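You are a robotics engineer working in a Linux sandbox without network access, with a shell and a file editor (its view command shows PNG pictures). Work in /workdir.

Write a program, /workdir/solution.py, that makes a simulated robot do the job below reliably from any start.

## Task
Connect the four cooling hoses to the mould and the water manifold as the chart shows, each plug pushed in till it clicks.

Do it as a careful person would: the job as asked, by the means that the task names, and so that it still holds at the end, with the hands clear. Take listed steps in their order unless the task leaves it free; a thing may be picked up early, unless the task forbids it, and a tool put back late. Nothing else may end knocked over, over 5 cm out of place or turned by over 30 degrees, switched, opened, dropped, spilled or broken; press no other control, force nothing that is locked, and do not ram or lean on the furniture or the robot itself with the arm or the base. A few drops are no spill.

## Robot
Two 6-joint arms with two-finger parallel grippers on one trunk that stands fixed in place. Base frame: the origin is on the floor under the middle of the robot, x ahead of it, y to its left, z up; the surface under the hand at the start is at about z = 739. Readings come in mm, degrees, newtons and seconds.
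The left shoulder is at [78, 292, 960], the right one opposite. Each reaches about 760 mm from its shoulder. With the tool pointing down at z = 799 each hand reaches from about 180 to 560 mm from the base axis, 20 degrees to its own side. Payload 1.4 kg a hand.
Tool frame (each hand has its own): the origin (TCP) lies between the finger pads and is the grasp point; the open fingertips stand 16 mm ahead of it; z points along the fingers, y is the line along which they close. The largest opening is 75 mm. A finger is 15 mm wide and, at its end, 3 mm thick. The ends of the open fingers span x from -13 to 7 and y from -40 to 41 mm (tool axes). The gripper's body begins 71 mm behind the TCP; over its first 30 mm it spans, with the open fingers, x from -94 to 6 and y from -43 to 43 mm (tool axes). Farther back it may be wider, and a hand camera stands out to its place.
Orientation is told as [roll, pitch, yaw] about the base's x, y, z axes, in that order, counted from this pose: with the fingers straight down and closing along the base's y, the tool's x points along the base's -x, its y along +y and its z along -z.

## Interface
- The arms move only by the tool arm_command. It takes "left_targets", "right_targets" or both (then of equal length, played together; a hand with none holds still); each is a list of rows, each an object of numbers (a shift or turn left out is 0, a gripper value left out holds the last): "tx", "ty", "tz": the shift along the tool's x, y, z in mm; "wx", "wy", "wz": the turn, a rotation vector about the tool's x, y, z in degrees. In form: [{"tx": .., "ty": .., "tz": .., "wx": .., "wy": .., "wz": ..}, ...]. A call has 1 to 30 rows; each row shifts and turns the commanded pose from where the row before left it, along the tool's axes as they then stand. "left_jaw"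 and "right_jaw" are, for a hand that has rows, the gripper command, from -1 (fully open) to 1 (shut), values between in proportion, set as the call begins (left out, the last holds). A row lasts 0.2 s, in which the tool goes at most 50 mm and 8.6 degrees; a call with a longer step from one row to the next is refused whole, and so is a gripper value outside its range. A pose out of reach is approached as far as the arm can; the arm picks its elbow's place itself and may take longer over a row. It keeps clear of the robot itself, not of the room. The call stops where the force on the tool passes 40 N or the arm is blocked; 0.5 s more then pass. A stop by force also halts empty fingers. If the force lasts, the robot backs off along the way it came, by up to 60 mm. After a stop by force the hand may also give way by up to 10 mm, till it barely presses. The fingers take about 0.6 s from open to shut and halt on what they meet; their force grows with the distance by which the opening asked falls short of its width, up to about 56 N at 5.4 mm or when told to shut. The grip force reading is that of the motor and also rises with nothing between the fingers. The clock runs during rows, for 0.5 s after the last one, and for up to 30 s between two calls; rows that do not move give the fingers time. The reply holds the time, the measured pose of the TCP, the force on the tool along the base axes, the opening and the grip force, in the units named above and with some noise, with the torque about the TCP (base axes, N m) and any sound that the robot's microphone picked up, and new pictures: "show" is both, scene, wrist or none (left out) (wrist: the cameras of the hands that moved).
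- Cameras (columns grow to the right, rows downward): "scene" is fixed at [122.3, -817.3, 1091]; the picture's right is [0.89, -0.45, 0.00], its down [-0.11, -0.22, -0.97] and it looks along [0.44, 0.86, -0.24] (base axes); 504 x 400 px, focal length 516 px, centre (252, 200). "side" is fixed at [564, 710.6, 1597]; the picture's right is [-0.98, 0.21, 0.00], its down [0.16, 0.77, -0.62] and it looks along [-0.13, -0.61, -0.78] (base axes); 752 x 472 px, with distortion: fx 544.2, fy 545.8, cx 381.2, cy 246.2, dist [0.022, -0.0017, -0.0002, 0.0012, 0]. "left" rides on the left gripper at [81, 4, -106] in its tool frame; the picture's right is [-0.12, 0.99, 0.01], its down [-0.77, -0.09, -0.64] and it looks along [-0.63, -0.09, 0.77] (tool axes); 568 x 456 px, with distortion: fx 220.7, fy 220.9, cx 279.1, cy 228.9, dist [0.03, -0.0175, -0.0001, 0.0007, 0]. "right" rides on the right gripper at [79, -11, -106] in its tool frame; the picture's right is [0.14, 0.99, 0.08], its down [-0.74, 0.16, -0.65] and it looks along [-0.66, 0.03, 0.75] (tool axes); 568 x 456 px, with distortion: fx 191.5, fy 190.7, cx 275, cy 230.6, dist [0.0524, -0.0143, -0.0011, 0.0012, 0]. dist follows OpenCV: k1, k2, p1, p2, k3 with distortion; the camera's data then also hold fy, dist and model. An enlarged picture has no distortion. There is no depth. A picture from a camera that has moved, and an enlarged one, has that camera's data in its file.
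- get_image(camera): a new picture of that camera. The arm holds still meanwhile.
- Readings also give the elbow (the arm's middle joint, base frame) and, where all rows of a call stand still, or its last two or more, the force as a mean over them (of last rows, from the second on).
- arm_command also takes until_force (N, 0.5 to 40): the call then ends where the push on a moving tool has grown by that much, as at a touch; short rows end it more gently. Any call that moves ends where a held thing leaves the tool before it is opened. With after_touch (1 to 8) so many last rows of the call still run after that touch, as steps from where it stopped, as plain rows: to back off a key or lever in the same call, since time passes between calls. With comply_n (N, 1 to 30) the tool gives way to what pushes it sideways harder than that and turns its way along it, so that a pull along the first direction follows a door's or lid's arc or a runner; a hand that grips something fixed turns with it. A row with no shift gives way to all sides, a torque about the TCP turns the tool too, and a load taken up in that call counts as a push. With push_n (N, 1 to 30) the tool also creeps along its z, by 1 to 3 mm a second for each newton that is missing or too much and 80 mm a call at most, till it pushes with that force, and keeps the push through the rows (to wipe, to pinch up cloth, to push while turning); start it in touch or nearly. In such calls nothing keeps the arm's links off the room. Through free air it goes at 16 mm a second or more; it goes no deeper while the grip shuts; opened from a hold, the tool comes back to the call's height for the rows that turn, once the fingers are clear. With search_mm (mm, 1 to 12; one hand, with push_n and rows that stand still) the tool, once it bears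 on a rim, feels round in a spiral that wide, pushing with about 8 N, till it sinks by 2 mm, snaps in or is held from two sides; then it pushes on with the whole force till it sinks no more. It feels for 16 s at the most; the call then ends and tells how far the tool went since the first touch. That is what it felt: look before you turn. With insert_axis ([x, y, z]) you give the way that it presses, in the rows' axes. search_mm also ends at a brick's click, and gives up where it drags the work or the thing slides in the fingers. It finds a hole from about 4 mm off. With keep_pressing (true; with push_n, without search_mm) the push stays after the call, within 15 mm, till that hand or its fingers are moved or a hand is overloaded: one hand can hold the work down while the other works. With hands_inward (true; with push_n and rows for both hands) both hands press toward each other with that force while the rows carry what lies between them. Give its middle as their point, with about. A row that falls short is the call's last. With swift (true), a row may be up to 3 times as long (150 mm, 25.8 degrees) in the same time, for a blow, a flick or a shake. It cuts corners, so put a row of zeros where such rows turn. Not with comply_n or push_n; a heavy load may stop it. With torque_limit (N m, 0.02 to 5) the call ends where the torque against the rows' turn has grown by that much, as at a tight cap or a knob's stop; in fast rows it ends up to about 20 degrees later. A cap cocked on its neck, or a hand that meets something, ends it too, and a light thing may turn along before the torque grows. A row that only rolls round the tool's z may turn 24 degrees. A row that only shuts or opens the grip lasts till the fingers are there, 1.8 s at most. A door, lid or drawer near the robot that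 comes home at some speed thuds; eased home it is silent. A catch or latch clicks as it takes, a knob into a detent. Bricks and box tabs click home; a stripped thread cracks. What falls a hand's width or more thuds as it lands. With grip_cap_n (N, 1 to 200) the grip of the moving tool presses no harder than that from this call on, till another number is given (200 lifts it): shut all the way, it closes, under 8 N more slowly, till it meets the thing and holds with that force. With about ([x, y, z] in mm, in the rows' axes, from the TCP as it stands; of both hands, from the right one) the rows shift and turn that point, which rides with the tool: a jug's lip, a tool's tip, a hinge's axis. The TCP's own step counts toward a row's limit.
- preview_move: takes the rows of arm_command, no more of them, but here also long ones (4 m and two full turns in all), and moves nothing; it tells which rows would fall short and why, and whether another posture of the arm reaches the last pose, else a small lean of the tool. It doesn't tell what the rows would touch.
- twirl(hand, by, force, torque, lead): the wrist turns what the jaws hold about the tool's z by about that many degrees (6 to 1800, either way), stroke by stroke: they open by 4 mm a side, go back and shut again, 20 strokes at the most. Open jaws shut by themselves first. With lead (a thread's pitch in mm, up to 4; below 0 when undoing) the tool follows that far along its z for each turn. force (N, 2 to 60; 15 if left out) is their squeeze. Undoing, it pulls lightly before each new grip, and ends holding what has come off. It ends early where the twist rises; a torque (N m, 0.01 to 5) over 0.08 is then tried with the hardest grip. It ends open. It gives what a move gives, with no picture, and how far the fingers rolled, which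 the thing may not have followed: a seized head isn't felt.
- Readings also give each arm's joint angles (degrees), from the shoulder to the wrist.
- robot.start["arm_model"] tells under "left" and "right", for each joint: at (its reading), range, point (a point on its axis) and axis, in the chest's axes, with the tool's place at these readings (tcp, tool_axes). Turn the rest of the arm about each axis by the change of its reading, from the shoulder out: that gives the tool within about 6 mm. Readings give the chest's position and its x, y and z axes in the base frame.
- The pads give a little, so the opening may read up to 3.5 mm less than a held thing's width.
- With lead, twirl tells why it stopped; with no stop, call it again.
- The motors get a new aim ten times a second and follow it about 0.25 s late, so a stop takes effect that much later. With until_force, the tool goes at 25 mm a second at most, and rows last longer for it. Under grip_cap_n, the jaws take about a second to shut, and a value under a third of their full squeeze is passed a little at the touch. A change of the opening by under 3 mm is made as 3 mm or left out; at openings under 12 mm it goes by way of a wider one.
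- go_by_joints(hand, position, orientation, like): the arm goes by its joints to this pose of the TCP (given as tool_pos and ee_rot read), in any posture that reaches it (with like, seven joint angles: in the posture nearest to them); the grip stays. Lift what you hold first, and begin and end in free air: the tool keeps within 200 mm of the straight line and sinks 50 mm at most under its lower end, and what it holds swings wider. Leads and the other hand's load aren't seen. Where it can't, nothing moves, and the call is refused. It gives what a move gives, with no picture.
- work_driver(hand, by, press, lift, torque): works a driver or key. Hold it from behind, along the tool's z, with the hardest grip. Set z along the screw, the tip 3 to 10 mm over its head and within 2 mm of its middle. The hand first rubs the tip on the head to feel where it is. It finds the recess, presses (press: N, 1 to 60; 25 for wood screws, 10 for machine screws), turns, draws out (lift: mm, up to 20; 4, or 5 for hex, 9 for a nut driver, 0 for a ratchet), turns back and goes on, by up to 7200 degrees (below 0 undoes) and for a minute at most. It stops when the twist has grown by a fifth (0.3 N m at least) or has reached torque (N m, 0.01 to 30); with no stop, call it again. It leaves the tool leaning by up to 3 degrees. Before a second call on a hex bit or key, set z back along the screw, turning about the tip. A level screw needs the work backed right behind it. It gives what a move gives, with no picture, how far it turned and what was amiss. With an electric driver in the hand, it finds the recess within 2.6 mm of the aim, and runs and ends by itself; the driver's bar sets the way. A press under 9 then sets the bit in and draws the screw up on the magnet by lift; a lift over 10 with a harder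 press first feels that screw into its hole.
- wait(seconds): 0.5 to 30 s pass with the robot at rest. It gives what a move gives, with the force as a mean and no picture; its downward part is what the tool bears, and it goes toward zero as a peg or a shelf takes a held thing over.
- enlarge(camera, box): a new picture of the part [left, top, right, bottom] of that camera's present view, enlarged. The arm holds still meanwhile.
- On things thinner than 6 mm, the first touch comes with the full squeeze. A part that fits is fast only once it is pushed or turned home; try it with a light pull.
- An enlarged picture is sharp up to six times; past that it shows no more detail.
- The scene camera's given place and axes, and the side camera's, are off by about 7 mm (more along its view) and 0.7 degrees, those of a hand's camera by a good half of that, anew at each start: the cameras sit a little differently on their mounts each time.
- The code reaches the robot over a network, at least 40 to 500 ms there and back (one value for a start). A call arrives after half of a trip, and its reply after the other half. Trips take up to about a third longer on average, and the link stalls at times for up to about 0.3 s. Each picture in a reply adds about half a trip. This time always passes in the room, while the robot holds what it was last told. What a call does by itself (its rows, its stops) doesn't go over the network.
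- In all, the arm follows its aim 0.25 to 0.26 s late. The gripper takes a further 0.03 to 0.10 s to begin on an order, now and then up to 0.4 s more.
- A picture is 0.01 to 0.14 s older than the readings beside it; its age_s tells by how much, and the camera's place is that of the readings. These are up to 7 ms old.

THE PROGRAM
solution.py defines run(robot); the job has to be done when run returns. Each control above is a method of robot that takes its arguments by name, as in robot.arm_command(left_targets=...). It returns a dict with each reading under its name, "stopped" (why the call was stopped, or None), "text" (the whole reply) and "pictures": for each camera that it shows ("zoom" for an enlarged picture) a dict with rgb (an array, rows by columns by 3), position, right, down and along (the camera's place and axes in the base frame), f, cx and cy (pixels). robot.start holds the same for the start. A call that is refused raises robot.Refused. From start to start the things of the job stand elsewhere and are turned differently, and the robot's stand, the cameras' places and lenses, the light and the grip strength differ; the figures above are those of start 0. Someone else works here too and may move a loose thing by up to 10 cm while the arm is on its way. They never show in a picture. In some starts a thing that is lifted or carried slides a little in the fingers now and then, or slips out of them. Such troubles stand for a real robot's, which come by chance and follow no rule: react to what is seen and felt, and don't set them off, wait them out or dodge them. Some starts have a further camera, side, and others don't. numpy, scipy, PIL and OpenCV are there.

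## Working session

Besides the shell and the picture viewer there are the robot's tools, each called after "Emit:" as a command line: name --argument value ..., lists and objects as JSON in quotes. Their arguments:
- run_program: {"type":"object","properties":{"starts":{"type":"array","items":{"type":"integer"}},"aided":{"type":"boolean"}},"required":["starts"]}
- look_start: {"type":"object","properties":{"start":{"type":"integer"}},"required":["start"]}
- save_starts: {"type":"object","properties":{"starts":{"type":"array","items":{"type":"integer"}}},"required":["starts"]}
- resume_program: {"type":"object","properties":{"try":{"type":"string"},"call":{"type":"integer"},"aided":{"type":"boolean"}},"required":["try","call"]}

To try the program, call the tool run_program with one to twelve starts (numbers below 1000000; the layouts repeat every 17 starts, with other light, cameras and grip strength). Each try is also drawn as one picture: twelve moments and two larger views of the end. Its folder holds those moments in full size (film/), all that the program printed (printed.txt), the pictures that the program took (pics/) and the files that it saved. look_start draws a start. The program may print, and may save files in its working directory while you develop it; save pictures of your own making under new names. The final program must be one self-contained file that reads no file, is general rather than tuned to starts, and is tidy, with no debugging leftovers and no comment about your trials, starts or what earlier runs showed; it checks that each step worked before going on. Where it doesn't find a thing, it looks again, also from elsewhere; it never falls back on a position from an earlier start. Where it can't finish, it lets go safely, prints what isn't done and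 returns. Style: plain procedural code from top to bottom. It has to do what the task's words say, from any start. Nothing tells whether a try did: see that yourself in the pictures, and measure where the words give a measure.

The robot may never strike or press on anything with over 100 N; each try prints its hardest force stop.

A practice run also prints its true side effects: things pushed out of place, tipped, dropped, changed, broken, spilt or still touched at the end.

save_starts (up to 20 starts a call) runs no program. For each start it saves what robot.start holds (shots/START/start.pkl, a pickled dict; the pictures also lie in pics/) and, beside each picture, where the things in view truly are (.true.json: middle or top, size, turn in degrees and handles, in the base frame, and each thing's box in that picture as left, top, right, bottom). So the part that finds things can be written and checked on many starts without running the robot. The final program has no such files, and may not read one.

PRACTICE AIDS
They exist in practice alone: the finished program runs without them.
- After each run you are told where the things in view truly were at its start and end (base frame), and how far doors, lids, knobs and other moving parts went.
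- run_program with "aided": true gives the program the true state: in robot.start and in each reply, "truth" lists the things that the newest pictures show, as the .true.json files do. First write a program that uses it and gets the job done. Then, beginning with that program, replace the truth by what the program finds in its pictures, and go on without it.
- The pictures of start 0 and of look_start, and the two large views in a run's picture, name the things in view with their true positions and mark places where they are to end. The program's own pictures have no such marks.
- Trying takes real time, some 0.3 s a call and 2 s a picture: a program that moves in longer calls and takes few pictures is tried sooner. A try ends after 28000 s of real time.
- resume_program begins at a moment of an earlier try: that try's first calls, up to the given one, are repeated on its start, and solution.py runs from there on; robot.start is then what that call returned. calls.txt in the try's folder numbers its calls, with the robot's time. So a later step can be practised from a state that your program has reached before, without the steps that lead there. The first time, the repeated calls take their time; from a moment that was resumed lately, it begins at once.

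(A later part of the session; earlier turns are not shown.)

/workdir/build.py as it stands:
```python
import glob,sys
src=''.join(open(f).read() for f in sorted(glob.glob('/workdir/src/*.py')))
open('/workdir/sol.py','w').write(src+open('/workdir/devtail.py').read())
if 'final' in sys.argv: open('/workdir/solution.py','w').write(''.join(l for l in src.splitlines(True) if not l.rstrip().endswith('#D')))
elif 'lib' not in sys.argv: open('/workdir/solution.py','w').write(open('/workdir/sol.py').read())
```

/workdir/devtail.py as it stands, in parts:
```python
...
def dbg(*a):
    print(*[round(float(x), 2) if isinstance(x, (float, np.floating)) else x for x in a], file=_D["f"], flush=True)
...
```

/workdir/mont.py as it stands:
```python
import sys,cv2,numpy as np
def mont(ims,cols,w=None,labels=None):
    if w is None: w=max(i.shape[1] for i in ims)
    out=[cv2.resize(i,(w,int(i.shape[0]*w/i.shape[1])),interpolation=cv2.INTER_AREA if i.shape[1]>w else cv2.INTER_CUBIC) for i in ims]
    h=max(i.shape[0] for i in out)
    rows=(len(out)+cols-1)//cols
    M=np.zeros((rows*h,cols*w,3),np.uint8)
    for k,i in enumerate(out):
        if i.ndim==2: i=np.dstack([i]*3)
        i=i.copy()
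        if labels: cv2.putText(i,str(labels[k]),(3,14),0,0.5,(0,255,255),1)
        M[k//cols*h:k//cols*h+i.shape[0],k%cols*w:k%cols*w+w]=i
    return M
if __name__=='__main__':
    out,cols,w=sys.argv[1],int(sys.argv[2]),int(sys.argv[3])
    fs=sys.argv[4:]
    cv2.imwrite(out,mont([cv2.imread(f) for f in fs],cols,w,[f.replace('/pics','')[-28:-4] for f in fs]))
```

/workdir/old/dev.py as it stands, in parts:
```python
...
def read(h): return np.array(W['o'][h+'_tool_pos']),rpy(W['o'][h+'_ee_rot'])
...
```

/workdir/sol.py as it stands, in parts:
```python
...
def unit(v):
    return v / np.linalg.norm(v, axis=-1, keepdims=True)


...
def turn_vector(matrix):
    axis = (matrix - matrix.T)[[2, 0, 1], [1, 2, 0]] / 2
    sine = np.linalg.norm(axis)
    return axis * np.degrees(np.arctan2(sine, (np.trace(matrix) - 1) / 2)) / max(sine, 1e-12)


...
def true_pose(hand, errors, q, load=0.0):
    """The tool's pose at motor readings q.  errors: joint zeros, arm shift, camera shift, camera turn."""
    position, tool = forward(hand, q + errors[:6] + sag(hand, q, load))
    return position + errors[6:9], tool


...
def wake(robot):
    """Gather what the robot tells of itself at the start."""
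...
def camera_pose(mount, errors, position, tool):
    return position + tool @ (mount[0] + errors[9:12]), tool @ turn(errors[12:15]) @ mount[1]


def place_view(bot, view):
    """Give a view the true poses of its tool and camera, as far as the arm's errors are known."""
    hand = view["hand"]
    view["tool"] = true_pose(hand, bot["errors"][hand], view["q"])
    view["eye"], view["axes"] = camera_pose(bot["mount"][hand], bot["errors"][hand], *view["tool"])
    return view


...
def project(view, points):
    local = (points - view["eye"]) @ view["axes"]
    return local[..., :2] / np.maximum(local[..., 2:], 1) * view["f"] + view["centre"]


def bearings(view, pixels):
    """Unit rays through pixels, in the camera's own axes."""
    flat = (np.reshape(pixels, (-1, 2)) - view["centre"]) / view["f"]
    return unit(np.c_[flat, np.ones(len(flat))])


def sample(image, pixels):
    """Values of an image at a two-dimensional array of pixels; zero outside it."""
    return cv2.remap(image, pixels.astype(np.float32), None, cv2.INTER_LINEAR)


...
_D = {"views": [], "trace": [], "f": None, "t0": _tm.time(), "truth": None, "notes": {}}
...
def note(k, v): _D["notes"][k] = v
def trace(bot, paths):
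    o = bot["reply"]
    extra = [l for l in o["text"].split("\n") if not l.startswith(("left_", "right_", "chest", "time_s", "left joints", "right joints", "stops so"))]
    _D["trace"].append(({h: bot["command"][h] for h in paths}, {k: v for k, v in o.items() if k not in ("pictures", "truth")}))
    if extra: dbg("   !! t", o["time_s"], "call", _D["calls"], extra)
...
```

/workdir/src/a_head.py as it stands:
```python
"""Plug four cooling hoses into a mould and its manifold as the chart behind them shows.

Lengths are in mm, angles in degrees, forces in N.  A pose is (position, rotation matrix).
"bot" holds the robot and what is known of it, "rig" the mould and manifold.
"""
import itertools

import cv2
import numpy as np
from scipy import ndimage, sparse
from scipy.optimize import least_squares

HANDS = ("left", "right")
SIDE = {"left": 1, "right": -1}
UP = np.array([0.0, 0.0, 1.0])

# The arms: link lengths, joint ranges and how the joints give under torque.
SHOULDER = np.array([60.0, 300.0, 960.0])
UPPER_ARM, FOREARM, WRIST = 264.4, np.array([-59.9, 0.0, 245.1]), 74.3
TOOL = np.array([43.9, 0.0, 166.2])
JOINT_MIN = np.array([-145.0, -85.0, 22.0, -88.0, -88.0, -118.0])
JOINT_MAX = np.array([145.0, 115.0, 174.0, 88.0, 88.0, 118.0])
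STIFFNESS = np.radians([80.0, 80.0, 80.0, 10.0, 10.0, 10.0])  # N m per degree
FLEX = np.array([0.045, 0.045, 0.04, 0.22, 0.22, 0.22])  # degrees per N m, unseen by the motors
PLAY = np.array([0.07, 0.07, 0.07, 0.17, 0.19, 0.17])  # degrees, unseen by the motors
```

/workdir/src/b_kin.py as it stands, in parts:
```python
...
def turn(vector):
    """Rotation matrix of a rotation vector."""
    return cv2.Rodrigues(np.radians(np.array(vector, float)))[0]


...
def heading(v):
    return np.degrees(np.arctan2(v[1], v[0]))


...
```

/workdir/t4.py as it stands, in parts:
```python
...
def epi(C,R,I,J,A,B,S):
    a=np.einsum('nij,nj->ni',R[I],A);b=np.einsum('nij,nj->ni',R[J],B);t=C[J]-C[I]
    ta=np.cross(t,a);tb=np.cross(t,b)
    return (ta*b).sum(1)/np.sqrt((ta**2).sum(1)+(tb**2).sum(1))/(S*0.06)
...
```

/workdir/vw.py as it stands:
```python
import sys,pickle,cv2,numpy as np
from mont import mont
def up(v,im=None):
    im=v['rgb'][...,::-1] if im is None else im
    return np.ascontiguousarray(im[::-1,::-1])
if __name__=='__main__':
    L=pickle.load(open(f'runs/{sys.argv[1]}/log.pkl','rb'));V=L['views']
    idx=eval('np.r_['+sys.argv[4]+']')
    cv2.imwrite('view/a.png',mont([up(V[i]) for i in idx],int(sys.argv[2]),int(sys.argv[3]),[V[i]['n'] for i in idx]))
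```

Emit:
run_program --starts '[9,10,11,12,13,14,15,16]' --aided true

```text
start 9: the program ran to its end; ended at 51 s after 64 calls; force stops 0; side effects: none; picture: runs/010_start9/film.png
truly, at the start (base frame, mm): blue hose middle [371.0, -95.0, 741.0]; blue hose plug middle [327.0, 178.0, 745.0], turned -160.0 degrees; blue hose plug middle [314.0, -368.0, 745.0], turned -24.0 degrees; red hose middle [444.0, -36.0, 741.0]; red hose plug middle [484.0, 236.0, 746.0], turned 16.0 degrees; red hose plug middle [395.0, -307.0, 745.0], turned 167.0 degrees; yellow hose middle [485.0, 185.0, 745.0]; yellow hose plug middle [512.0, 335.0, 745.0], turned 175.0 degrees; yellow hose plug middle [450.0, 36.0, 745.0], turned -17.0 degrees; green hose middle [450.0, -170.0, 742.0]; green hose plug middle [466.0, -28.0, 745.0], turned -6.0 degrees; green hose plug middle [440.0, -311.0, 745.0], turned 178.0 degrees
truly, at the end (base frame, mm): blue hose middle [371.0, -95.0, 741.0]; blue hose plug middle [327.0, 178.0, 745.0], turned -160.0 degrees; blue hose plug middle [314.0, -368.0, 745.0], turned -24.0 degrees; red hose middle [444.0, -36.0, 741.0]; red hose plug middle [484.0, 236.0, 746.0], turned 16.0 degrees; red hose plug middle [395.0, -307.0, 745.0], turned 167.0 degrees; yellow hose middle [485.0, 185.0, 745.0]; yellow hose plug middle [512.0, 335.0, 745.0], turned 175.0 degrees; yellow hose plug middle [450.0, 36.0, 745.0], turned -17.0 degrees; green hose middle [450.0, -170.0, 742.0]; green hose plug middle [466.0, -28.0, 745.0], turned -6.0 degrees; green hose plug middle [440.0, -311.0, 745.0], turned 178.0 degrees

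start 10: the program ran to its end; ended at 58 s after 64 calls; force stops 0; side effects: none; picture: runs/010_start10/film.png
truly, at the start (base frame, mm): blue hose middle [362.0, 219.0, 746.0]; blue hose plug middle [363.0, 504.0, 751.0], turned -2.0 degrees; blue hose plug middle [360.0, -67.0, 751.0], turned -2.0 degrees; red hose middle [434.0, 91.0, 746.0]; red hose plug middle [449.0, 364.0, 751.0], turned -13.0 degrees; red hose plug middle [492.0, -172.0, 751.0], turned -159.0 degrees; yellow hose middle [509.0, 267.0, 748.0]; yellow hose plug middle [525.0, 419.0, 751.0], turned 176.0 degrees; yellow hose plug middle [486.0, 116.0, 751.0], turned -10.0 degrees; green hose middle [548.0, -159.0, 748.0]; green hose plug middle [518.0, -22.0, 751.0], turned -171.0 degrees; green hose plug middle [619.0, -276.0, 751.0], turned 39.0 degrees
truly, at the end (base frame, mm): blue hose middle [362.0, 219.0, 746.0]; blue hose plug middle [363.0, 504.0, 751.0], turned -2.0 degrees; blue hose plug middle [360.0, -67.0, 751.0], turned -2.0 degrees; red hose middle [434.0, 91.0, 746.0]; red hose plug middle [449.0, 364.0, 751.0], turned -13.0 degrees; red hose plug middle [492.0, -172.0, 751.0], turned -159.0 degrees; yellow hose middle [509.0, 267.0, 748.0]; yellow hose plug middle [525.0, 419.0, 751.0], turned 176.0 degrees; yellow hose plug middle [486.0, 116.0, 751.0], turned -10.0 degrees; green hose middle [548.0, -159.0, 748.0]; green hose plug middle [518.0, -22.0, 751.0], turned -171.0 degrees; green hose plug middle [619.0, -276.0, 751.0], turned 39.0 degrees

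start 11: the program ran to its end; ended at 59 s after 64 calls; force stops 0; side effects: none; picture: runs/010_start11/film.png
truly, at the start (base frame, mm): blue hose middle [352.0, 86.0, 750.0]; blue hose plug middle [347.0, 369.0, 754.0], turned -1.0 degrees; blue hose plug middle [368.0, -198.0, 754.0], turned 2.0 degrees; red hose middle [426.0, -19.0, 753.0]; red hose plug middle [391.0, 251.0, 755.0], turned -144.0 degrees; red hose plug middle [436.0, -293.0, 754.0], turned 1.0 degrees; yellow hose middle [418.0, 283.0, 751.0]; yellow hose plug middle [439.0, 434.0, 754.0], turned 174.0 degrees; yellow hose plug middle [398.0, 133.0, 754.0], turned -3.0 degrees; green hose middle [487.0, -47.0, 752.0]; green hose plug middle [494.0, 80.0, 754.0], turned -32.0 degrees; green hose plug middle [491.0, -184.0, 754.0], turned -174.0 degrees; cooling chart middle [803.0, -133.0, 878.0], turned -101.0 degrees
truly, at the end (base frame, mm): blue hose middle [352.0, 86.0, 750.0]; blue hose plug middle [347.0, 369.0, 754.0], turned -1.0 degrees; blue hose plug middle [368.0, -198.0, 754.0], turned 2.0 degrees; red hose middle [426.0, -19.0, 753.0]; red hose plug middle [391.0, 251.0, 755.0], turned -144.0 degrees; red hose plug middle [436.0, -293.0, 754.0], turned 1.0 degrees; yellow hose middle [418.0, 283.0, 751.0]; yellow hose plug middle [439.0, 434.0, 754.0], turned 174.0 degrees; yellow hose plug middle [398.0, 133.0, 754.0], turned -3.0 degrees; green hose middle [487.0, -47.0, 752.0]; green hose plug middle [494.0, 80.0, 754.0], turned -32.0 degrees; green hose plug middle [491.0, -184.0, 754.0], turned -174.0 degrees

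start 12: the program ran to its end; ended at 46 s after 64 calls; force stops 0; side effects: none; picture: runs/010_start12/film.png
truly, at the start (base frame, mm): blue hose middle [381.0, 78.0, 741.0]; blue hose plug middle [404.0, 362.0, 746.0], turned -3.0 degrees; blue hose plug middle [357.0, -205.0, 746.0], turned 57.0 degrees; red hose middle [415.0, -47.0, 744.0]; red hose plug middle [342.0, 207.0, 746.0], turned -132.0 degrees; red hose plug middle [394.0, -316.0, 745.0], turned -16.0 degrees; yellow hose middle [508.0, 239.0, 743.0]; yellow hose plug middle [532.0, 381.0, 745.0], turned -11.0 degrees; yellow hose plug middle [470.0, 99.0, 745.0], turned 174.0 degrees; green hose middle [446.0, -243.0, 749.0]; green hose plug middle [475.0, -110.0, 745.0], turned -15.0 degrees; green hose plug middle [478.0, -343.0, 749.0], turned -115.0 degrees
truly, at the end (base frame, mm): blue hose middle [381.0, 78.0, 741.0]; blue hose plug middle [404.0, 362.0, 746.0], turned -3.0 degrees; blue hose plug middle [357.0, -205.0, 746.0], turned 57.0 degrees; red hose middle [415.0, -47.0, 744.0]; red hose plug middle [342.0, 207.0, 746.0], turned -132.0 degrees; red hose plug middle [394.0, -316.0, 745.0], turned -16.0 degrees; yellow hose middle [508.0, 239.0, 743.0]; yellow hose plug middle [532.0, 381.0, 745.0], turned -11.0 degrees; yellow hose plug middle [470.0, 99.0, 745.0], turned 174.0 degrees; green hose middle [446.0, -243.0, 749.0]; green hose plug middle [475.0, -110.0, 745.0], turned -15.0 degrees; green hose plug middle [478.0, -343.0, 749.0], turned -115.0 degrees

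start 13: the program ran to its end; ended at 54 s after 64 calls; force stops 0; side effects: none; picture: runs/010_start13/film.png
truly, at the start (base frame, mm): blue hose middle [294.0, 70.0, 743.0]; blue hose plug middle [291.0, 353.0, 747.0], turned 3.0 degrees; blue hose plug middle [295.0, -213.0, 747.0], turned 5.0 degrees; red hose middle [428.0, 69.0, 745.0]; red hose plug middle [431.0, 335.0, 747.0], turned -172.0 degrees; red hose plug middle [354.0, -191.0, 748.0], turned -119.0 degrees; yellow hose middle [366.0, 150.0, 744.0]; yellow hose plug middle [359.0, 300.0, 747.0], turned 87.0 degrees; yellow hose plug middle [377.0, 0.0, 747.0], turned 16.0 degrees; green hose middle [395.0, -165.0, 744.0]; green hose plug middle [339.0, -41.0, 747.0], turned 26.0 degrees; green hose plug middle [413.0, -301.0, 747.0], turned -167.0 degrees
truly, at the end (base frame, mm): blue hose middle [294.0, 70.0, 743.0]; blue hose plug middle [291.0, 353.0, 747.0], turned 3.0 degrees; blue hose plug middle [295.0, -213.0, 747.0], turned 5.0 degrees; red hose middle [428.0, 69.0, 745.0]; red hose plug middle [431.0, 335.0, 747.0], turned -172.0 degrees; red hose plug middle [354.0, -191.0, 748.0], turned -119.0 degrees; yellow hose middle [366.0, 150.0, 744.0]; yellow hose plug middle [359.0, 300.0, 747.0], turned 87.0 degrees; yellow hose plug middle [377.0, 0.0, 747.0], turned 16.0 degrees; green hose middle [395.0, -165.0, 744.0]; green hose plug middle [339.0, -41.0, 747.0], turned 26.0 degrees; green hose plug middle [413.0, -301.0, 747.0], turned -167.0 degrees

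start 14: the program ran to its end; ended at 47 s after 64 calls; force stops 0; side effects: none; picture: runs/010_start14/film.png
truly, at the start (base frame, mm): blue hose middle [342.0, 147.0, 748.0]; blue hose plug middle [346.0, 430.0, 752.0], turned 7.0 degrees; blue hose plug middle [327.0, -137.0, 752.0], turned 0.0 degrees; red hose middle [379.0, 37.0, 748.0]; red hose plug middle [397.0, 310.0, 752.0], turned -2.0 degrees; red hose plug middle [358.0, -236.0, 752.0], turned 6.0 degrees; yellow hose middle [439.0, 242.0, 749.0]; yellow hose plug middle [416.0, 390.0, 752.0], turned 13.0 degrees; yellow hose plug middle [454.0, 92.0, 752.0], turned -173.0 degrees; green hose middle [460.0, -171.0, 749.0]; green hose plug middle [429.0, -33.0, 752.0], turned -165.0 degrees; green hose plug middle [492.0, -308.0, 752.0], turned 17.0 degrees
truly, at the end (base frame, mm): blue hose middle [342.0, 147.0, 748.0]; blue hose plug middle [346.0, 430.0, 752.0], turned 7.0 degrees; blue hose plug middle [327.0, -137.0, 752.0], turned 0.0 degrees; red hose middle [379.0, 37.0, 748.0]; red hose plug middle [397.0, 310.0, 752.0], turned -2.0 degrees; red hose plug middle [358.0, -236.0, 752.0], turned 6.0 degrees; yellow hose middle [439.0, 242.0, 749.0]; yellow hose plug middle [416.0, 390.0, 752.0], turned 13.0 degrees; yellow hose plug middle [454.0, 92.0, 752.0], turned -173.0 degrees; green hose middle [460.0, -171.0, 749.0]; green hose plug middle [429.0, -33.0, 752.0], turned -165.0 degrees; green hose plug middle [492.0, -308.0, 752.0], turned 17.0 degrees

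start 15: the program ran to its end; ended at 52 s after 64 calls; force stops 0; side effects: none; picture: runs/010_start15/film.png
truly, at the start (base frame, mm): blue hose middle [275.0, 121.0, 725.0]; blue hose plug middle [270.0, 400.0, 748.0], turned 133.0 degrees; blue hose plug middle [328.0, -154.0, 745.0], turned 17.0 degrees; red hose middle [393.0, 8.0, 741.0]; red hose plug middle [411.0, 277.0, 745.0], turned 173.0 degrees; red hose plug middle [377.0, -258.0, 745.0], turned -19.0 degrees; yellow hose middle [450.0, 323.0, 742.0]; yellow hose plug middle [425.0, 454.0, 745.0], turned 23.0 degrees; yellow hose plug middle [456.0, 186.0, 745.0], turned 12.0 degrees; green hose middle [438.0, -66.0, 742.0]; green hose plug middle [446.0, 76.0, 745.0], turned 179.0 degrees; green hose plug middle [425.0, -207.0, 745.0], turned -5.0 degrees
truly, at the end (base frame, mm): blue hose middle [275.0, 121.0, 725.0]; blue hose plug middle [270.0, 400.0, 748.0], turned 133.0 degrees; blue hose plug middle [328.0, -154.0, 745.0], turned 17.0 degrees; red hose middle [393.0, 8.0, 741.0]; red hose plug middle [411.0, 277.0, 745.0], turned 173.0 degrees; red hose plug middle [377.0, -258.0, 745.0], turned -19.0 degrees; yellow hose middle [450.0, 323.0, 742.0]; yellow hose plug middle [425.0, 454.0, 745.0], turned 23.0 degrees; yellow hose plug middle [456.0, 186.0, 745.0], turned 12.0 degrees; green hose middle [438.0, -66.0, 742.0]; green hose plug middle [446.0, 76.0, 745.0], turned 179.0 degrees; green hose plug middle [425.0, -207.0, 745.0], turned -5.0 degrees

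start 16: the program ran to its end; ended at 58 s after 64 calls; force stops 0; side effects: none; picture: runs/010_start16/film.png
truly, at the start (base frame, mm): blue hose middle [374.0, 45.0, 755.0]; blue hose plug middle [373.0, 327.0, 757.0], turned 1.0 degrees; blue hose plug middle [389.0, -232.0, 758.0], turned -146.0 degrees; red hose middle [334.0, -19.0, 753.0]; red hose plug middle [330.0, 250.0, 757.0], turned 16.0 degrees; red hose plug middle [271.0, -283.0, 757.0], turned -20.0 degrees; yellow hose middle [457.0, 231.0, 754.0]; yellow hose plug middle [494.0, 375.0, 757.0], turned -2.0 degrees; yellow hose plug middle [418.0, 88.0, 757.0], turned 172.0 degrees; green hose middle [424.0, -199.0, 754.0]; green hose plug middle [390.0, -64.0, 757.0], turned 17.0 degrees; green hose plug middle [432.0, -338.0, 757.0], turned -180.0 degrees
truly, at the end (base frame, mm): blue hose middle [374.0, 45.0, 755.0]; blue hose plug middle [373.0, 327.0, 757.0], turned 1.0 degrees; blue hose plug middle [389.0, -232.0, 758.0], turned -146.0 degrees; red hose middle [334.0, -19.0, 753.0]; red hose plug middle [330.0, 250.0, 757.0], turned 16.0 degrees; red hose plug middle [271.0, -283.0, 757.0], turned -20.0 degrees; yellow hose middle [457.0, 231.0, 754.0]; yellow hose plug middle [494.0, 375.0, 757.0], turned -2.0 degrees; yellow hose plug middle [418.0, 88.0, 757.0], turned 172.0 degrees; green hose middle [424.0, -199.0, 754.0]; green hose plug middle [390.0, -64.0, 757.0], turned 17.0 degrees; green hose plug middle [432.0, -338.0, 757.0], turned -180.0 degrees
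```

```bash
cd /workdir && mkdir -p data && for k in $(seq 0 16); do d=$(ls -d runs/0{08,09,10}_start$k 2>/dev/null); mv $d/log.pkl data/$k.pkl; done; ls data
cat > src/c_cal.py <<'E'


# ---------------------------------------------------------------- measuring the arms' errors

def features(views):
    """Rays, descriptors and angular sizes of the features in pictures taken from one place."""
    sift = cv2.SIFT_create(1500, contrastThreshold=0.015, enable_precise_upscale=True)
    rays, marks, sizes = [np.zeros((0, 3))], [np.zeros((0, 128), np.float32)], []
    for view in views:
        points, found = sift.detectAndCompute(cv2.cvtColor(view["rgb"], cv2.COLOR_RGB2GRAY), None)
        if points:
            rays.append(bearings(view, [point.pt for point in points]))
            marks.append(unit(np.sqrt(found) + 1e-6))
            sizes += [max(point.size, 2) / view["f"] for point in points]
    return np.vstack(rays), np.vstack(marks), np.array(sizes)


def shared_features(first, second, expected_turn):
    """Rows of (ray, ray, size) for the features of the room that show from two places."""
    likeness = first[1] @ second[1].T
    if min(likeness.shape) < 25:
        return np.zeros((0, 7))
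    mate = likeness.argmax(axis=1)
    best = likeness.max(axis=1)
    pairs = np.c_[first[0], second[0][mate], np.hypot(first[2], second[2][mate])]
    moved = np.linalg.norm(pairs[:, :3] - pairs[:, 3:6], axis=1) > 0.03
    pairs = pairs[(best > 0.93) & (best >= likeness.max(axis=0)[mate]) & moved & (pairs[:, 6] < 0.04)]
    if len(pairs) < 20:
        return pairs[:0]
    essential, fits = cv2.findEssentialMat(pairs[:, :2] / pairs[:, 2:3], pairs[:, 3:5] / pairs[:, 5:6], np.eye(3),
                                           cv2.USAC_MAGSAC, 0.999, 0.004)
    if essential is None or fits is None or fits.sum() < 20:
        return pairs[:0]
    agreement = max(np.trace(found.T @ expected_turn) for found in cv2.decomposeEssentialMat(essential[:3])[:2])
    return pairs[fits[:, 0] > 0] if agreement > 1 + 2 * np.cos(np.radians(16)) else pairs[:0]


def fingertip_ray(view):
    """The ray to the end of the shut fingers, dark against the table, or None."""
    grey = cv2.GaussianBlur(cv2.cvtColor(view["rgb"], cv2.COLOR_RGB2GRAY), (0, 0), 1.0)
    position, tool = view["tool"]
    across, along = np.meshgrid(np.arange(-18, 18, 0.1), np.arange(-22, 22, 0.1))
    tip = position + tool @ FINGERTIP
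    outward = unit(np.cross(tool[:, 1], tip - view["eye"]))
    pixels = project(view, tip + across[..., None] * tool[:, 1] + along[..., None] * outward)
    patch = sample(grey, pixels)
    dark = (patch < (np.percentile(patch[:40], 5) + np.percentile(patch, 70)) / 2) & (patch > 0)
    labels, count = ndimage.label(dark)
    for label in range(1, count + 1):
        rows, columns = np.nonzero(labels == label)
        end = rows > rows.max() - 40
        if rows.min() < 5 and 1200 < end.sum() < 3600:
            return bearings(view, pixels[rows.max(), int(round(columns[end].mean()))])[0]
    return None


def slopes(function, x, step=0.01):
    base = function(x)
    return np.array([(function(x + step * change) - base) / step for change in np.eye(len(x))]).T


def calibrate(bot, stations, tips):
    """Find the errors of both arms so that rays to the same feature meet and the fingertips show where they are.

    stations: lists of pictures, one list for each place of a camera.  tips: fingertip rays by hand.
    Returns the typical miss of two rays, in units of what the pictures can resolve.
    """
    found = [features(views) for views in stations]
    views = [views[0] for views in stations]
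    links = [np.zeros((0, 9))]
    for i, j in itertools.combinations(range(len(views)), 2):
        pairs = shared_features(found[i], found[j], views[j]["axes"].T @ views[i]["axes"])
        links.append(np.c_[pairs, np.tile([i, j], (len(pairs), 1))])
    links = np.vstack(links)
    note("links", links)  #D
    return solve_errors(bot, views, links, tips)


def solve_errors(bot, views, links, tips):
    ends, count = links[:, 7:].astype(int), len(views)
    own = {hand: np.arange(15) + 15 * HANDS.index(hand) for hand in HANDS}
    spread = np.r_[np.tile(ERROR_SPREAD, 2), np.tile(JOINT_NOISE, count)]
    x = np.zeros(len(spread))

    def camera(view, values):
        pose = true_pose(view["hand"], values[:15], view["q"] + values[15:])
        return camera_pose(bot["mount"][view["hand"]], values[:15], *pose)

    def camera_change(view, values, axes):
        eye, changed = camera(view, values)
        return np.r_[eye, np.radians(turn_vector(changed @ axes.T))]

    def tip_miss(hand, errors):
        eye, axes = camera_pose(bot["mount"][hand], errors, np.zeros(3), np.eye(3))
        return np.cross(FINGERTIP - eye, axes @ tips[hand]) / TIP_NOISE

    for tolerance in (40, 20, 10, 5, 3, 2, 1, 1, 1, 1, 1):
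        eyes, turns, chain = np.zeros((count, 3)), np.zeros((count, 3, 3)), np.zeros((6 * count, len(x)))
        for i, view in enumerate(views):
            used = np.r_[own[view["hand"]], 30 + 6 * i + np.arange(6)]
            eyes[i], turns[i] = camera(view, x[used])
            chain[6 * i:6 * i + 6, used] = slopes(lambda values: camera_change(view, values, turns[i]), x[used])
        a = np.einsum("nij,nj->ni", turns[ends[:, 0]], links[:, :3])
        b = np.einsum("nij,nj->ni", turns[ends[:, 1]], links[:, 3:6])
        base = eyes[ends[:, 1]] - eyes[ends[:, 0]]
        base_a, base_b, normal = np.cross(base, a), np.cross(base, b), np.cross(a, b)
        scale = 0.06 * links[:, 6] * np.sqrt(np.sum(base_a ** 2 + base_b ** 2, axis=1))
        miss = np.sum(base * normal, axis=1) / scale
        weight = 0.7 / tolerance / (1 + (miss / tolerance) ** 2)
        values = np.c_[-normal, np.cross(base_b, a), normal, np.cross(b, base_a)] * (weight / scale)[:, None]
        columns = 6 * np.repeat(ends, 6, axis=1) + np.arange(12) % 6
        rates = sparse.csr_matrix((values.ravel(), columns.ravel(), 12 * np.arange(len(links) + 1)),
                                  shape=(len(links), 6 * count))
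        curvature = chain.T @ (rates.T @ rates).toarray() @ chain + np.diag(spread ** -2.0)
        gradient = chain.T @ (rates.T @ (weight * miss)) + x / spread ** 2
        for hand in tips:
            rates = slopes(lambda errors: tip_miss(hand, errors), x[own[hand]])
            curvature[np.ix_(own[hand], own[hand])] += rates.T @ rates
            gradient[own[hand]] += rates.T @ tip_miss(hand, x[own[hand]])
        x -= np.linalg.solve(curvature, gradient)
    bot["errors"] = {hand: x[own[hand]] for hand in HANDS}
    note("cal", (x, np.sqrt(np.diag(np.linalg.inv(curvature)))))  #D
    return np.median(np.abs(miss)) if len(links) > 1000 else np.inf
E
cat >> src/a_head.py <<'E'
ERROR_SPREAD = np.repeat([2.0, 2.0, 2.0, 4.0, 0.4], 3)  # joint zeros, arm shift, camera shift, camera turn
JOINT_NOISE = np.array([0.06, 0.03, 0.03, 0.06, 0.06, 0.06])
FINGERTIP = np.array([6.0, 0.0, 13.7])  # the corner of the shut fingers that the hand's camera sees
TIP_NOISE = np.array([0.2, 20, 0.2])
E
python3 build.py lib
cat > dv.py <<'E'
import sol,pickle,types,sys,time,os,cv2,numpy as np
from sol import *
from mont import mont
from vw import up
sol._D['f']=sys.stdout
def load(k,cal=True):
    L=pickle.load(open(f'data/{k}.pkl' if isinstance(k,int) else f'runs/{k}/log.pkl','rb'))
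    bot=wake(types.SimpleNamespace(start=L['start']))
    if 'errors' in L['notes']: bot['errors']=L['notes']['errors']
    elif cal and os.path.exists(f'data/e{k}.pkl'): bot['errors']=pickle.load(open(f'data/e{k}.pkl','rb'))
    V=[place_view(bot,v) for v in L['views']] if isinstance(k,int) else L['views']
    return bot,V,L
E
cat > c1.py <<'E'
from dv import *
for k in eval(sys.argv[1]):
    bot,V,L=load(k,False);t=time.time()
    tips={v['hand']:fingertip_ray(v) for v in V[44:46]}
    if any(r is None for r in tips.values()): print('no tip',tips)
    tips={h:r for h,r in tips.items() if r is not None}
    if os.path.exists(f'data/l{k}.npy'): links=np.load(f'data/l{k}.npy');m=solve_errors(bot,V[0:40:2]+V[46:50:2],links,tips)
    else:
        m=calibrate(bot,[V[i:i+2] for i in [*range(0,40,2),46,48]],tips);links=sol._D['notes']['links'];np.save(f'data/l{k}.npy',links)
    pickle.dump(bot['errors'],open(f'data/e{k}.pkl','wb'))
    x,sd=sol._D['notes']['cal']
    print(k,round(m,2),len(links),round(time.time()-t),'noise',100*x[30:].reshape(-1,6).std(0))
    for h in tips:
        e=bot['errors'][h];eye,ax=camera_pose(bot['mount'][h],e,np.zeros(3),np.eye(3))
        print('   ',e,np.cross(FINGERTIP-eye,ax@tips[h])[1].round(2))
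print(sd[:15]*10,sd[15:30]*10)
E
OMP_NUM_THREADS=1 python3 c1.py 'range(0,9)' > /tmp/a & OMP_NUM_THREADS=1 python3 c1.py 'range(9,17)' >/tmp/b; wait; cat /tmp/a /tmp/b
```

```text
0.pkl
1.pkl
10.pkl
11.pkl
12.pkl
13.pkl
14.pkl
15.pkl
16.pkl
2.pkl
3.pkl
4.pkl
5.pkl
6.pkl
7.pkl
8.pkl
9.pkl
0 0.4 5978 12 noise [5.9 1.2 1.3 2.3 3.2 3.2]
    [-0.9  0.3 -0.5  0.9 -0.2 -1.3 -0.2  0.6  1.3  5.3 -0.1 -1.4 -0.3 -0.1  0. ] 0.49
    [-1.  -0.1  0.1  2.4 -0.5 -0.7  0.2 -0.6 -1.3 -1.1 -2.6 -4.4  0.1 -0.1 -0.1] 0.15
1 0.46 7383 13 noise [5.4 0.9 1.1 1.7 3.3 3. ]
    [-0.2  0.5 -0.1  0.5  0.6 -4.5 -0.1  1.7 -0.7  0.1 -0.1  0.7 -0.1 -0.2  0.2] 0.93
    [-0.6  0.6  0.3  0.8  0.1  1.7  0.1 -1.7  0.7  0.9  1.1 -4.2 -0.3 -0.2 -0. ] 1.15
no tip {'left': array([ 0.1, -0.2,  1. ]), 'right': None}
2 0.45 5078 13 noise [5.7 1.3 1.2 2.6 3.9 3.6]
    [-1.2  0.1  0.   0.5 -1.   2.5 -0.2 -0.9  1.5 -8.3  1.7  1.  -0.   0.1  0. ] 1.35
3 0.44 8362 14 noise [6.1 1.2 1.1 2.7 3.6 3.6]
    [ 0.3  0.1 -0.4  3.1  0.8 -0.7 -0.   1.4 -0.1 -0.8  0.6 -0.3  0.3 -0.2  0.3] 1.02
    [-0.4 -0.1 -0.   2.  -1.6 -1.1  0.  -1.4  0.1  1.3  1.6 -0.7  0.1  0.   0.8] 0.79
4 0.49 11368 16 noise [6.1 1.4 1.3 1.8 3.1 3.8]
    [ 1.5  0.2  0.4  0.5  2.7 -1.8  0.1  2.5 -0.2 -3.6  0.6  1.6  0.   0.  -0.2] 1.0
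    [-0.   0.3  0.5 -1.1 -2.   0.7 -0.1 -2.5  0.2 -4.7  5.2 10.5 -0.1  0.1  0.2] 0.47
5 0.49 11782 16 noise [6.6 1.3 1.1 2.5 3.4 4.3]
    [ 0.9  0.  -0.2 -0.9  1.2  2.6  0.1 -0.1 -0.3 -0.2 -0.5  4.4  0.2  0.2  0.5] 0.47
    [ 0.4  0.  -0.3 -1.9 -0.1  0.2 -0.1  0.1  0.3  0.4 -0.8 -1.5  0.3  0.1  0.3] 0.27
6 0.46 6842 17 noise [6.2 1.1 1.2 2.7 3.7 3.9]
    [-0.7  0.2  0.5 -0.6  0.1 -4.5 -0.2  3.6  1.6 -0.1  0.1  1.7  0.5 -0.2 -0.2] 0.02
    [ -1.7   0.    0.2   1.6  -3.9   2.5   0.2  -3.6  -1.6  -3.8 -10.2   8.4   0.2   0.4  -1.9] 1.2
7 0.41 6133 12 noise [5.6 1.5 1.4 3.  3.6 3.2]
    [-1.6  0.2  0.1 -1.8  1.  -1.2 -0.3 -0.7  2.5 -0.2 -1.5  5.   0.2 -0.2  0.1] 0.56
    [-1.7  0.2  0.   3.5  1.9  0.6  0.3  0.7 -2.5 -7.2 -1.8  3.4  0.2 -0.2  0.1] 0.76
8 0.5 9138 14 noise [5.8 1.3 1.  2.2 3.4 4. ]
    [ 1.   0.5 -0.4  2.8  1.3  0.   0.1  0.2 -0.7 -0.4 -3.1  2.2  0.1 -0.   0.2] 0.74
    [-0.2  0.4 -0.1  1.2 -1.7 -1.4 -0.1 -0.2  0.7 -0.8  1.2  2.9 -0.1 -0.1  0.2] 0.86
[ 2.7  0.6  0.9  0.8  0.3  2.6 19.8 14.4 14.5  2.7  5.   3.1  0.4  0.4  2.6] [ 2.7  0.7  1.   0.9  0.3  2.6 19.8 14.4 14.5  3.1  4.9  3.4  0.4  0.4  2.6]
9 0.49 14969 16 noise [7.3 1.8 2.1 3.9 3.7 4.8]
    [ 0.5  0.3  0.2 -1.1  0.2  2.5  0.   2.6  0.5 -2.3 -3.5  1.   0.4 -0.2 -1.3] -0.21
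    [-0.1  0.1  0.1 -2.2 -2.6  0.7 -0.  -2.6 -0.5  0.6  3.5  3.1 -0.3  0.4  0.3] 1.46
10 0.55 5598 13 noise [5.  1.2 1.4 2.9 3.5 2.9]
    [ 0.   0.1  0.1  0.5  2.   0.5 -0.1  5.8 -2.5  1.  -0.2 -1.2 -0.2 -0.3  0.2] 0.21
    [-0.9  0.5  1.  -0.1 -1.  -5.4  0.1 -5.8  2.5 -6.  15.4  1.7  0.4  0.2  0.7] 4.78
11 0.53 6082 13 noise [5.5 1.4 2.1 4.1 3.7 4.4]
    [-0.1  0.4  0.1  0.2  0.5 -0.4 -0.1  2.8 -1.7 -0.3  3.  -4.2 -0.1 -0.1  0.3] 0.95
    [-0.5  0.5  0.8 -0.4  0.3 -4.2  0.1 -2.8  1.7  0.9 16.3  2.4  0.1 -0.   2. ] 4.37
12 0.45 6625 14 noise [5.1 1.1 0.7 1.8 2.9 3.3]
    [-0.   0.1  0.3  1.3  0.3  1.  -0.  -2.   0.2 -3.6  3.7 -3.4 -0.1  0.  -0.1] 0.1
    [-0.2  0.   0.3  1.7  1.2 -0.3  0.   2.  -0.2 -5.2 -1.   9.  -0.1  0.1  0. ] 0.43
13 0.44 8743 14 noise [6.5 1.3 0.8 2.1 4.4 4. ]
    [ 0.6  0.  -0.2  1.8  1.5  1.3  0.1 -0.7 -0.6 -2.2  4.3 -1.   0.4 -0.1  0.1] 0.36
    [ 0.8  0.2 -0.5  1.6  2.1  1.6 -0.1  0.7  0.6  0.3  2.2 -3.3 -0.1  0.4  0.1] -0.03
14 0.47 6598 15 noise [5.5 1.2 0.9 2.2 3.5 3.7]
    [ 2.6 -0.1  0.1  4.1  0.8  5.9  0.4 -1.9 -1.5  4.5  3.2 -4.3  0.3 -0.1  0.1] 0.98
    [ 1.6  0.2 -0.1 -1.5 -1.5 -0.5 -0.4  1.9  1.5 -3.9  0.   3.4 -0.4 -0.1  0.3] 0.74
15 0.44 6588 14 noise [6.1 1.  0.8 2.  3.2 3.3]
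    [-0.1  0.2  0.1 -0.5  1.2  0.9 -0.   0.3  0.1 -0.2 -4.  -4.3 -0.4  0.2  0. ] 0.84
    [-0.4  0.1  0.2  0.6  0.4 -1.1  0.  -0.3 -0.1 -7.2 -0.8 -0.2  0.   0.3  0. ] 1.07
16 0.42 6083 15 noise [5.4 1.1 1.  2.4 3.9 4.2]
    [-0.9  0.6  0.1 -1.4 -1.7  1.3 -0.2 -0.4  1.4 -3.6 -3.8 -1.  -0.2  0.3 -0.1] 1.03
    [-0.9  0.6  0.1  0.1 -1.2  1.9  0.2  0.4 -1.4  1.4  2.4  1.9  0.  -0.4 -0.1] 0.9
[ 2.7  0.7  1.1  1.   0.4  2.7 19.8 14.7 14.7  3.2  4.7  4.7  0.4  0.5  2.6] [ 2.7  0.7  1.   0.9  0.3  2.4 19.8 14.7 14.7  2.8  4.7  3.4  0.4  0.4  2.4]
```

```bash
cd /workdir && python3 - <<'E'
import re
s=open('src/c_cal.py').read()
a=s.index('def fingertip_ray');b=s.index('def slopes')
s=s[:a]+'''def fingertip_ray(views):
    """The ray to the end of the shut fingers, which stay dark in one place of all pictures, or None."""
    greys = [cv2.cvtColor(view["rgb"], cv2.COLOR_RGB2GRAY) for view in views]
    position, tool = views[0]["tool"]
    tip = position + tool @ FINGERTIP
    outward = unit(np.cross(tool[:, 1], tip - views[0]["eye"]))
    across, along = np.meshgrid(np.arange(-20, 20, 0.1), np.arange(-22, 22, 0.1))
    pixels = project(views[0], tip + across[..., None] * tool[:, 1] + along[..., None] * outward)
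    patch = sample(np.percentile(greys, 70, axis=0).astype(np.float32), pixels)
    labels, count = ndimage.label(patch < (np.percentile(patch[:40], 5) + np.percentile(patch, 70)) / 2)
    for label in range(1, count + 1):
        rows, columns = np.nonzero(labels == label)
        end = rows > rows.max() - 40
        if rows.min() < 5 and 1200 < end.sum() < 3600:
            return bearings(views[0], pixels[rows.max(), int(round(columns[end].mean()))])[0]
    return None


'''+s[b:]
open('src/c_cal.py','w').write(s)
s=open('c1.py').read().replace("{v['hand']:fingertip_ray(v) for v in V[44:46]}","{'left':fingertip_ray(V[1:40:4]),'right':fingertip_ray(V[3:40:4])}")
open('c1.py','w').write(s)
E
python3 build.py lib; export OMP_NUM_THREADS=1; python3 c1.py 'range(0,9)' > /tmp/a & OMP_NUM_THREADS=1 python3 c1.py 'range(9,17)' >/tmp/b; wait; cat /tmp/a /tmp/b | cut -c1-100 | grep -v noise | awk '{print $(NF-6),$(NF-5),$(NF-4),$(NF-1),$NF}' | paste - - 
```

```text
-0.1 -1.4 -0.3 ] 0.39	-1.1 -2.6 -4.4 -0.1] 0.15
0.1 -0.1 0.7 0.2] 0.83	0.9 -4.2 -0.3 ] 1.15
1.7 1. -0. ] 1.35	1.3 4.6 -0.3 ] 0.66
-0.8 0.6 -0.3 0.3] 1.03	-0.7 -0.6 0.1 ] 0.85
-3.6 0.6 1.6 -0.2] 0.81	-4.7 5.2 10.5 0.2] 0.29
-0.2 -0.5 4.4 0.5] 0.47	0.4 -1. -1.5 0.3] 0.17
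-0.2 0.3 1.6 -0.2] -0.15	-5. 8.1 0.2 ] 0.87
-0.2 -1.5 5. 0.1] 0.56	-7.2 -2. 3.4 0.1] 0.76
-0.4 -3.1 2.2 0.2] 0.64	-0.8 1.1 2.9 0.2] 0.76
2.6] [ 2.7 0.9 0	-2.5 0.7 1.3 -0.1] -0.22
0.6 3.3 3.1 0.2] 1.38	1. -0.4 -1. 0.1] 0.28
-7.5 -0. 3.9 -0.1] 1.06	-0.3 3. -4.1 0.3] 0.97
-0.4 3.7 3.8 -0.1] 0.69	-3.6 3.7 -3.4 -0.1] 0.1
-1.1 9. -0.1 ] 0.51	-2.2 4.3 -1. 0.1] 0.36
0.3 2.2 -3.3 0.1] -0.13	4.5 3.2 -4.3 0.1] 0.88
-3.9 0. 3.4 0.3] 0.74	-4. -4.3 -0.4 ] 0.84
-0.9 -0.2 0. ] 0.98	-3.6 -3.8 -1. -0.1] 0.93
1.4 2.2 1.9 -0.2] 0.9	2.6] [ 2.7 0.9 0
```

```bash
cd /workdir && python3 - <<'E'
s=open('src/a_head.py').read()
s=s.replace("[6.0, 0.0, 13.7]","[6.75, 0.0, 13.7]").replace("TIP_NOISE = np.array([0.2, 20, 0.2])\n","")
s+='''
# The ports in the order in which the chart draws them from left to right: (to the left, above the table).
PORTS = {"1": (100, 75), "4": (60, 37), "2": (20, 75), "5": (-20, 37), "3": (-60, 75), "6": (-100, 37),
         "FLOW": (-244, 44), "RETURN": (-314, 44)}
'''
open('src/a_head.py','w').write(s)
s=open('src/c_cal.py').read().replace("/ TIP_NOISE","/ 0.25")
open('src/c_cal.py','w').write(s)
E
cat > src/d_rig.py <<'E'


# ---------------------------------------------------------------- the mould, the manifold and the chart

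def brassiness(rgb):
    red, green, blue = np.moveaxis(rgb.astype(np.float32), -1, 0)
    return (np.minimum(red, green) - blue) / (green + blue + 20)


def ring_pixels(view):
    """Middles of the brass rings in a picture."""
    brass, found = cv2.GaussianBlur(brassiness(view["rgb"]), (0, 0), 0.7), []
    for level in (0.2, 0.15, 0.25, 0.1):
        outlines, family = cv2.findContours((brass > level).astype(np.uint8), cv2.RETR_CCOMP, cv2.CHAIN_APPROX_NONE)
        for i, outline in enumerate(outlines):
            if family[0, i, 3] < 0 or cv2.contourArea(outline) < 6:
                continue
            hole, whole = cv2.moments(outline), cv2.moments(outlines[family[0, i, 3]])
            inner, outer = (np.array([m["m10"], m["m01"]]) / m["m00"] for m in (hole, whole))
            if (1.5 < whole["m00"] / hole["m00"] < 5 and np.linalg.norm(inner - outer) < 0.1 * whole["m00"] ** 0.5
                    and all(np.linalg.norm(inner - other) > 4 for other in found)):
                found.append((inner + outer) / 2)
    return found


def meeting_point(eyes, rays):
    across = np.eye(3) - rays[:, :, None] * rays[:, None, :]
    return np.linalg.solve(across.sum(axis=0), np.einsum("nij,nj->i", across, eyes))


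def ring_points(views):
    """Places at which three or more rays to brass rings meet."""
    lines = np.array([[view["eye"], ray] for view in views
                      for ray in bearings(view, ring_pixels(view)) @ view["axes"].T]).reshape(-1, 2, 3)
    eyes, rays, bundles, points = lines[:, 0], lines[:, 1], [], []
    for i in range(len(lines)):
        normals = np.cross(rays[i], rays[:i])
        sines = np.linalg.norm(normals, axis=1)
        for j in np.flatnonzero((sines > 0.2) & (np.abs(np.sum(normals * (eyes[:i] - eyes[i]), axis=1)) < sines)):
            point = meeting_point(eyes[[i, j]], rays[[i, j]])
            if 350 < point[0] < 800 and 740 < point[2] < 860:
                bundles.append(np.linalg.norm(np.cross(point - eyes, rays), axis=1) < 2.5)
    while bundles and max(map(np.sum, bundles)) >= 3:
        best = max(bundles, key=np.sum)
        if np.ptp(rays[best], axis=0).max() > 0.1:
            points.append(meeting_point(eyes[best], rays[best]))
            dbg("ring", points[-1], best.sum())  #D
        bundles = [bundle & ~best for bundle in bundles]
    return np.array(points)


def find_rig(views):
    """Fit the pattern of the eight ports to the rings seen.  None unless all of them are found."""
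    points = ring_points(views)
    pattern = np.array([[0, left, up] for left, up in PORTS.values()], float)
    for first, last in itertools.permutations(points, 2):
        size, yaw = np.linalg.norm((first - last)[:2]) / 200, heading(first - last) - 90
        gaps = np.linalg.norm((first + size * (pattern - pattern[0]) @ turn([0, 0, yaw]).T)[:, None] - points, axis=2)
        if 0.85 < size < 1.15 and abs(yaw) < 45 and gaps.min(axis=1)[:6].max() < 5 and gaps.min(axis=1).max() < 30:
            ports = points[gaps.argmin(axis=1)]
            yaw = -np.degrees(np.arctan(np.polyfit(ports[:, 1], ports[:, 0], 1)[0]))
            axes = turn([0, 0, yaw])
            origin = np.mean(ports[:6] - size * pattern[:6] @ axes.T, axis=0)
            return {"origin": origin, "axes": axes, "yaw": yaw, "size": size, "ports": dict(zip(PORTS, ports))}
    return None
E
python3 build.py lib; export OMP_NUM_THREADS=1; python3 c1.py 'range(0,9)' > /tmp/a & OMP_NUM_THREADS=1 python3 c1.py 'range(9,17)' >/tmp/b; wait
cat > c2.py <<'E'
from dv import *
sol._D['f']=open('/tmp/log','w')
for k in range(17):
    bot,V,L=load(k);t=time.time()
    rig=find_rig(V[:44]);
    if rig is None: print(k,None);continue
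    pickle.dump(rig,open(f'data/r{k}.pkl','wb'))
    P=(np.array(list(rig['ports'].values()))-rig['origin'])@rig['axes'];s=rig['size']
    E=P-s*np.array([[0,*p] for p in PORTS.values()])
    print(k,round(time.time()-t),rig['origin'],round(rig['yaw'],1),round(s,3),'X',E[:,0],'maxYZ',abs(E[:6,1:]).max(0),'man',P[6:,1].mean().round(1),((P[6,1]-P[7,1])/s).round(1),P[6:,2]/s)
E
python3 c2.py; awk '{printf "%s ",$NF} END{print ""}' /tmp/log
```

```text
0 0 [485.7 115.4 737. ] -3.9 1.046 X [ 0.3 -0.4  0.5 -0.4  0.3 -0.3  0.3 -0.1] maxYZ [0.2 0.1] man -280.1 70.5 [44.4 44.3]
1 0 [490.5 117.5 738.4] -0.7 1.022 X [ 0.1 -0.4  0.7 -0.5  0.4 -0.3  0.3 -0.2] maxYZ [0.1 0.2] man -279.9 70.6 [44.5 44.4]
2 0 [481.  169.6 739.1] 4.5 1.02 X [-0.  -0.4  0.2  0.   0.8 -0.6 -0.  -0. ] maxYZ [0.1 0.4] man -280.6 70.4 [43.5 43.1]
3 0 [480.4 132.3 730.1] -2.9 1.029 X [-0.  -0.3  0.4 -0.4  0.6 -0.4 -0.3  0.2] maxYZ [0.  0.3] man -280.4 70.5 [45.3 45.1]
4 None
5 0 [508.   45.8 728.7] -2.6 0.981 X [ 0.7 -0.3  0.5  0.   0.3 -1.2  0.7  0.1] maxYZ [0.3 0.4] man -280.1 71.1 [44.3 44.4]
6 0 [505.1 -86.6 735.1] -7.6 1.031 X [ 0.6 -0.3  0.1 -0.1  0.5 -0.7  0.3  0.1] maxYZ [0.1 0.4] man -280.4 70.6 [45. 45.]
7 0 [507.   69.6 741.4] 2.7 0.97 X [ 0.2 -0.2  0.9 -0.9  0.4 -0.4  0.1  0.1] maxYZ [0.3 0.3] man -279.7 70.3 [44.1 43.6]
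8 0 [534.9 242.4 726.7] 6.8 0.978 X [ 0.1  0.1  0.5 -0.4  0.3 -0.7 -1.   1.1] maxYZ [0.3 0.2] man -280.3 70.5 [45.1 43.6]
9 0 [496.8  20.5 729. ] 1.3 1.041 X [ 0.5 -0.7  0.6 -0.1  0.3 -0.6  0.3  0.1] maxYZ [0.4 0.2] man -279.8 71.0 [43.4 43.3]
10 0 [532.9 187.4 735.6] 3.3 1.056 X [-0.1 -0.9  0.3  0.1  0.7 -0.1 -0.2 -0.3] maxYZ [0.2 0.3] man -280.3 70.4 [44.9 44.7]
11 0 [520.7 162.  735.5] 0.3 1.009 X [ 0.3 -0.7 -0.1 -0.3  1.4 -0.6 -0.5  0.2] maxYZ [0.2 0.2] man -280.5 69.9 [45.2 44.9]
12 0 [503.4  45.2 731.1] -1.6 1.024 X [ 0.1 -0.1  0.4 -0.5  0.4 -0.3  0.4 -0.2] maxYZ [0.1 0.1] man -280.4 70.7 [44.6 44.7]
13 0 [465.9  96.8 736.2] 0.0 0.973 X [ 0.4  0.   0.4 -0.6  0.5 -0.7  0.5  0. ] maxYZ [0.1 0.2] man -280.1 70.7 [44.5 44.8]
14 0 [477.1 154.2 740.1] 4.2 1.003 X [ 0.1 -0.4  0.3 -0.1  0.4 -0.3  0.4 -0.3] maxYZ [0.3 0.4] man -280.1 70.9 [43.5 43.3]
15 0 [488.1 148.4 729.6] 3.1 1.04 X [ 0.1 -0.8  0.4 -0.2  0.9 -0.5 -0.4  0.1] maxYZ [0.3 0.2] man -280.6 70.2 [44.7 44.4]
16 0 [472.6  61.8 740.1] -3.4 0.992 X [ 0.8 -0.2  0.4 -1.3  0.9 -0.6  0.4  0.2] maxYZ [0.2 0.5] man -279.8 70.7 [43.3 43. ]
19 17 16 15 13 12 11 11 20 18 17 17 14 13 12 11 19 17 15 15 13 12 11 11 19 18 17 15 14 14 13 6 15 15 13 13 12 12 12 14 13 13 13 13 12 10 10 15 15 15 13 13 13 12 12 14 14 13 12 11 11 10 7 17 15 15 15 13 13 12 5 18 15 15 14 14 14 9 8 19 18 17 15 14 14 13 8 18 18 15 14 13 12 10 9 19 16 15 14 13 12 12 12 20 15 14 14 12 11 11 7 16 16 16 15 11 11 10 9 20 19 18 16 15 13 12 12 19 18 15 15 14 11 11 11 
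```

```bash
cd /workdir && python3 - <<'E'
s=open('src/d_rig.py').read()
a=s.index('def find_rig')
s=s[:a]+'''def find_rig(views):
    """Fit the pattern of the ports to the rings seen, or None.  The rig's x points into the mould's face."""
    points = ring_points(views)
    pattern = np.array([[0, left, up] for left, up in PORTS.values()], float)
    manifold = np.outer(np.arange(8) >= 6, [0, MANIFOLD, 0])
    for (first, second), start in itertools.product(itertools.permutations(points, 2), (0, 1)):
        size, yaw = np.linalg.norm(first - second) / 160, heading(first - second) - 90
        shape = size * pattern + manifold
        gaps = np.linalg.norm((first + (shape - shape[start]) @ turn([0, 0, yaw]).T)[:, None] - points, axis=2)
        seen = gaps.min(axis=1) < 8
        if 0.85 < size < 1.15 and abs(yaw) < 45 and seen.sum() >= 6:
            rings = points[gaps.argmin(axis=1)]

            def ports_at(fit):
                return fit[:3] + (fit[4] * pattern + manifold) @ turn([0, 0, fit[3]]).T

            fit = least_squares(lambda fit: (ports_at(fit) - rings)[seen].ravel(), np.r_[first, yaw, size]).x
            return {"origin": fit[:3], "yaw": fit[3], "axes": turn([0, 0, fit[3]]), "size": fit[4],
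                    "ports": dict(zip(PORTS, np.where(seen[:, None], rings, ports_at(fit))))}
    return None
'''
open('src/d_rig.py','w').write(s)
s=open('src/a_head.py').read()
s=s.replace('"FLOW": (-244, 44), "RETURN": (-314, 44)}','"FLOW": (35.3, 44.3), "RETURN": (-35.3, 44.3)}\nMANIFOLD = -280.0  # the manifold\'s middle, to the left of the mould\'s')
open('src/a_head.py','w').write(s)
E
python3 build.py lib; python3 c2.py | cut -c1-45 | sed -n 4,6p
python3 - <<'E'
from dv import *
ims=[]
for k in range(17):
    bot,V,L=load(k);ims+=[up(V[47]),up(V[49])]
cv2.imwrite('view/a.png',mont(ims,7,270,[i//2 for i in range(34)]))
E
```

```text
3 0 [480.3 132.2 730.4] -2.9 1.028 X [ 0.  -0
4 0 [485.5  12.  736. ] -1.4 0.99 X [ 0.5 -0.
5 0 [508.1  45.8 728.7] -2.6 0.981 X [ 0.6 -0
```

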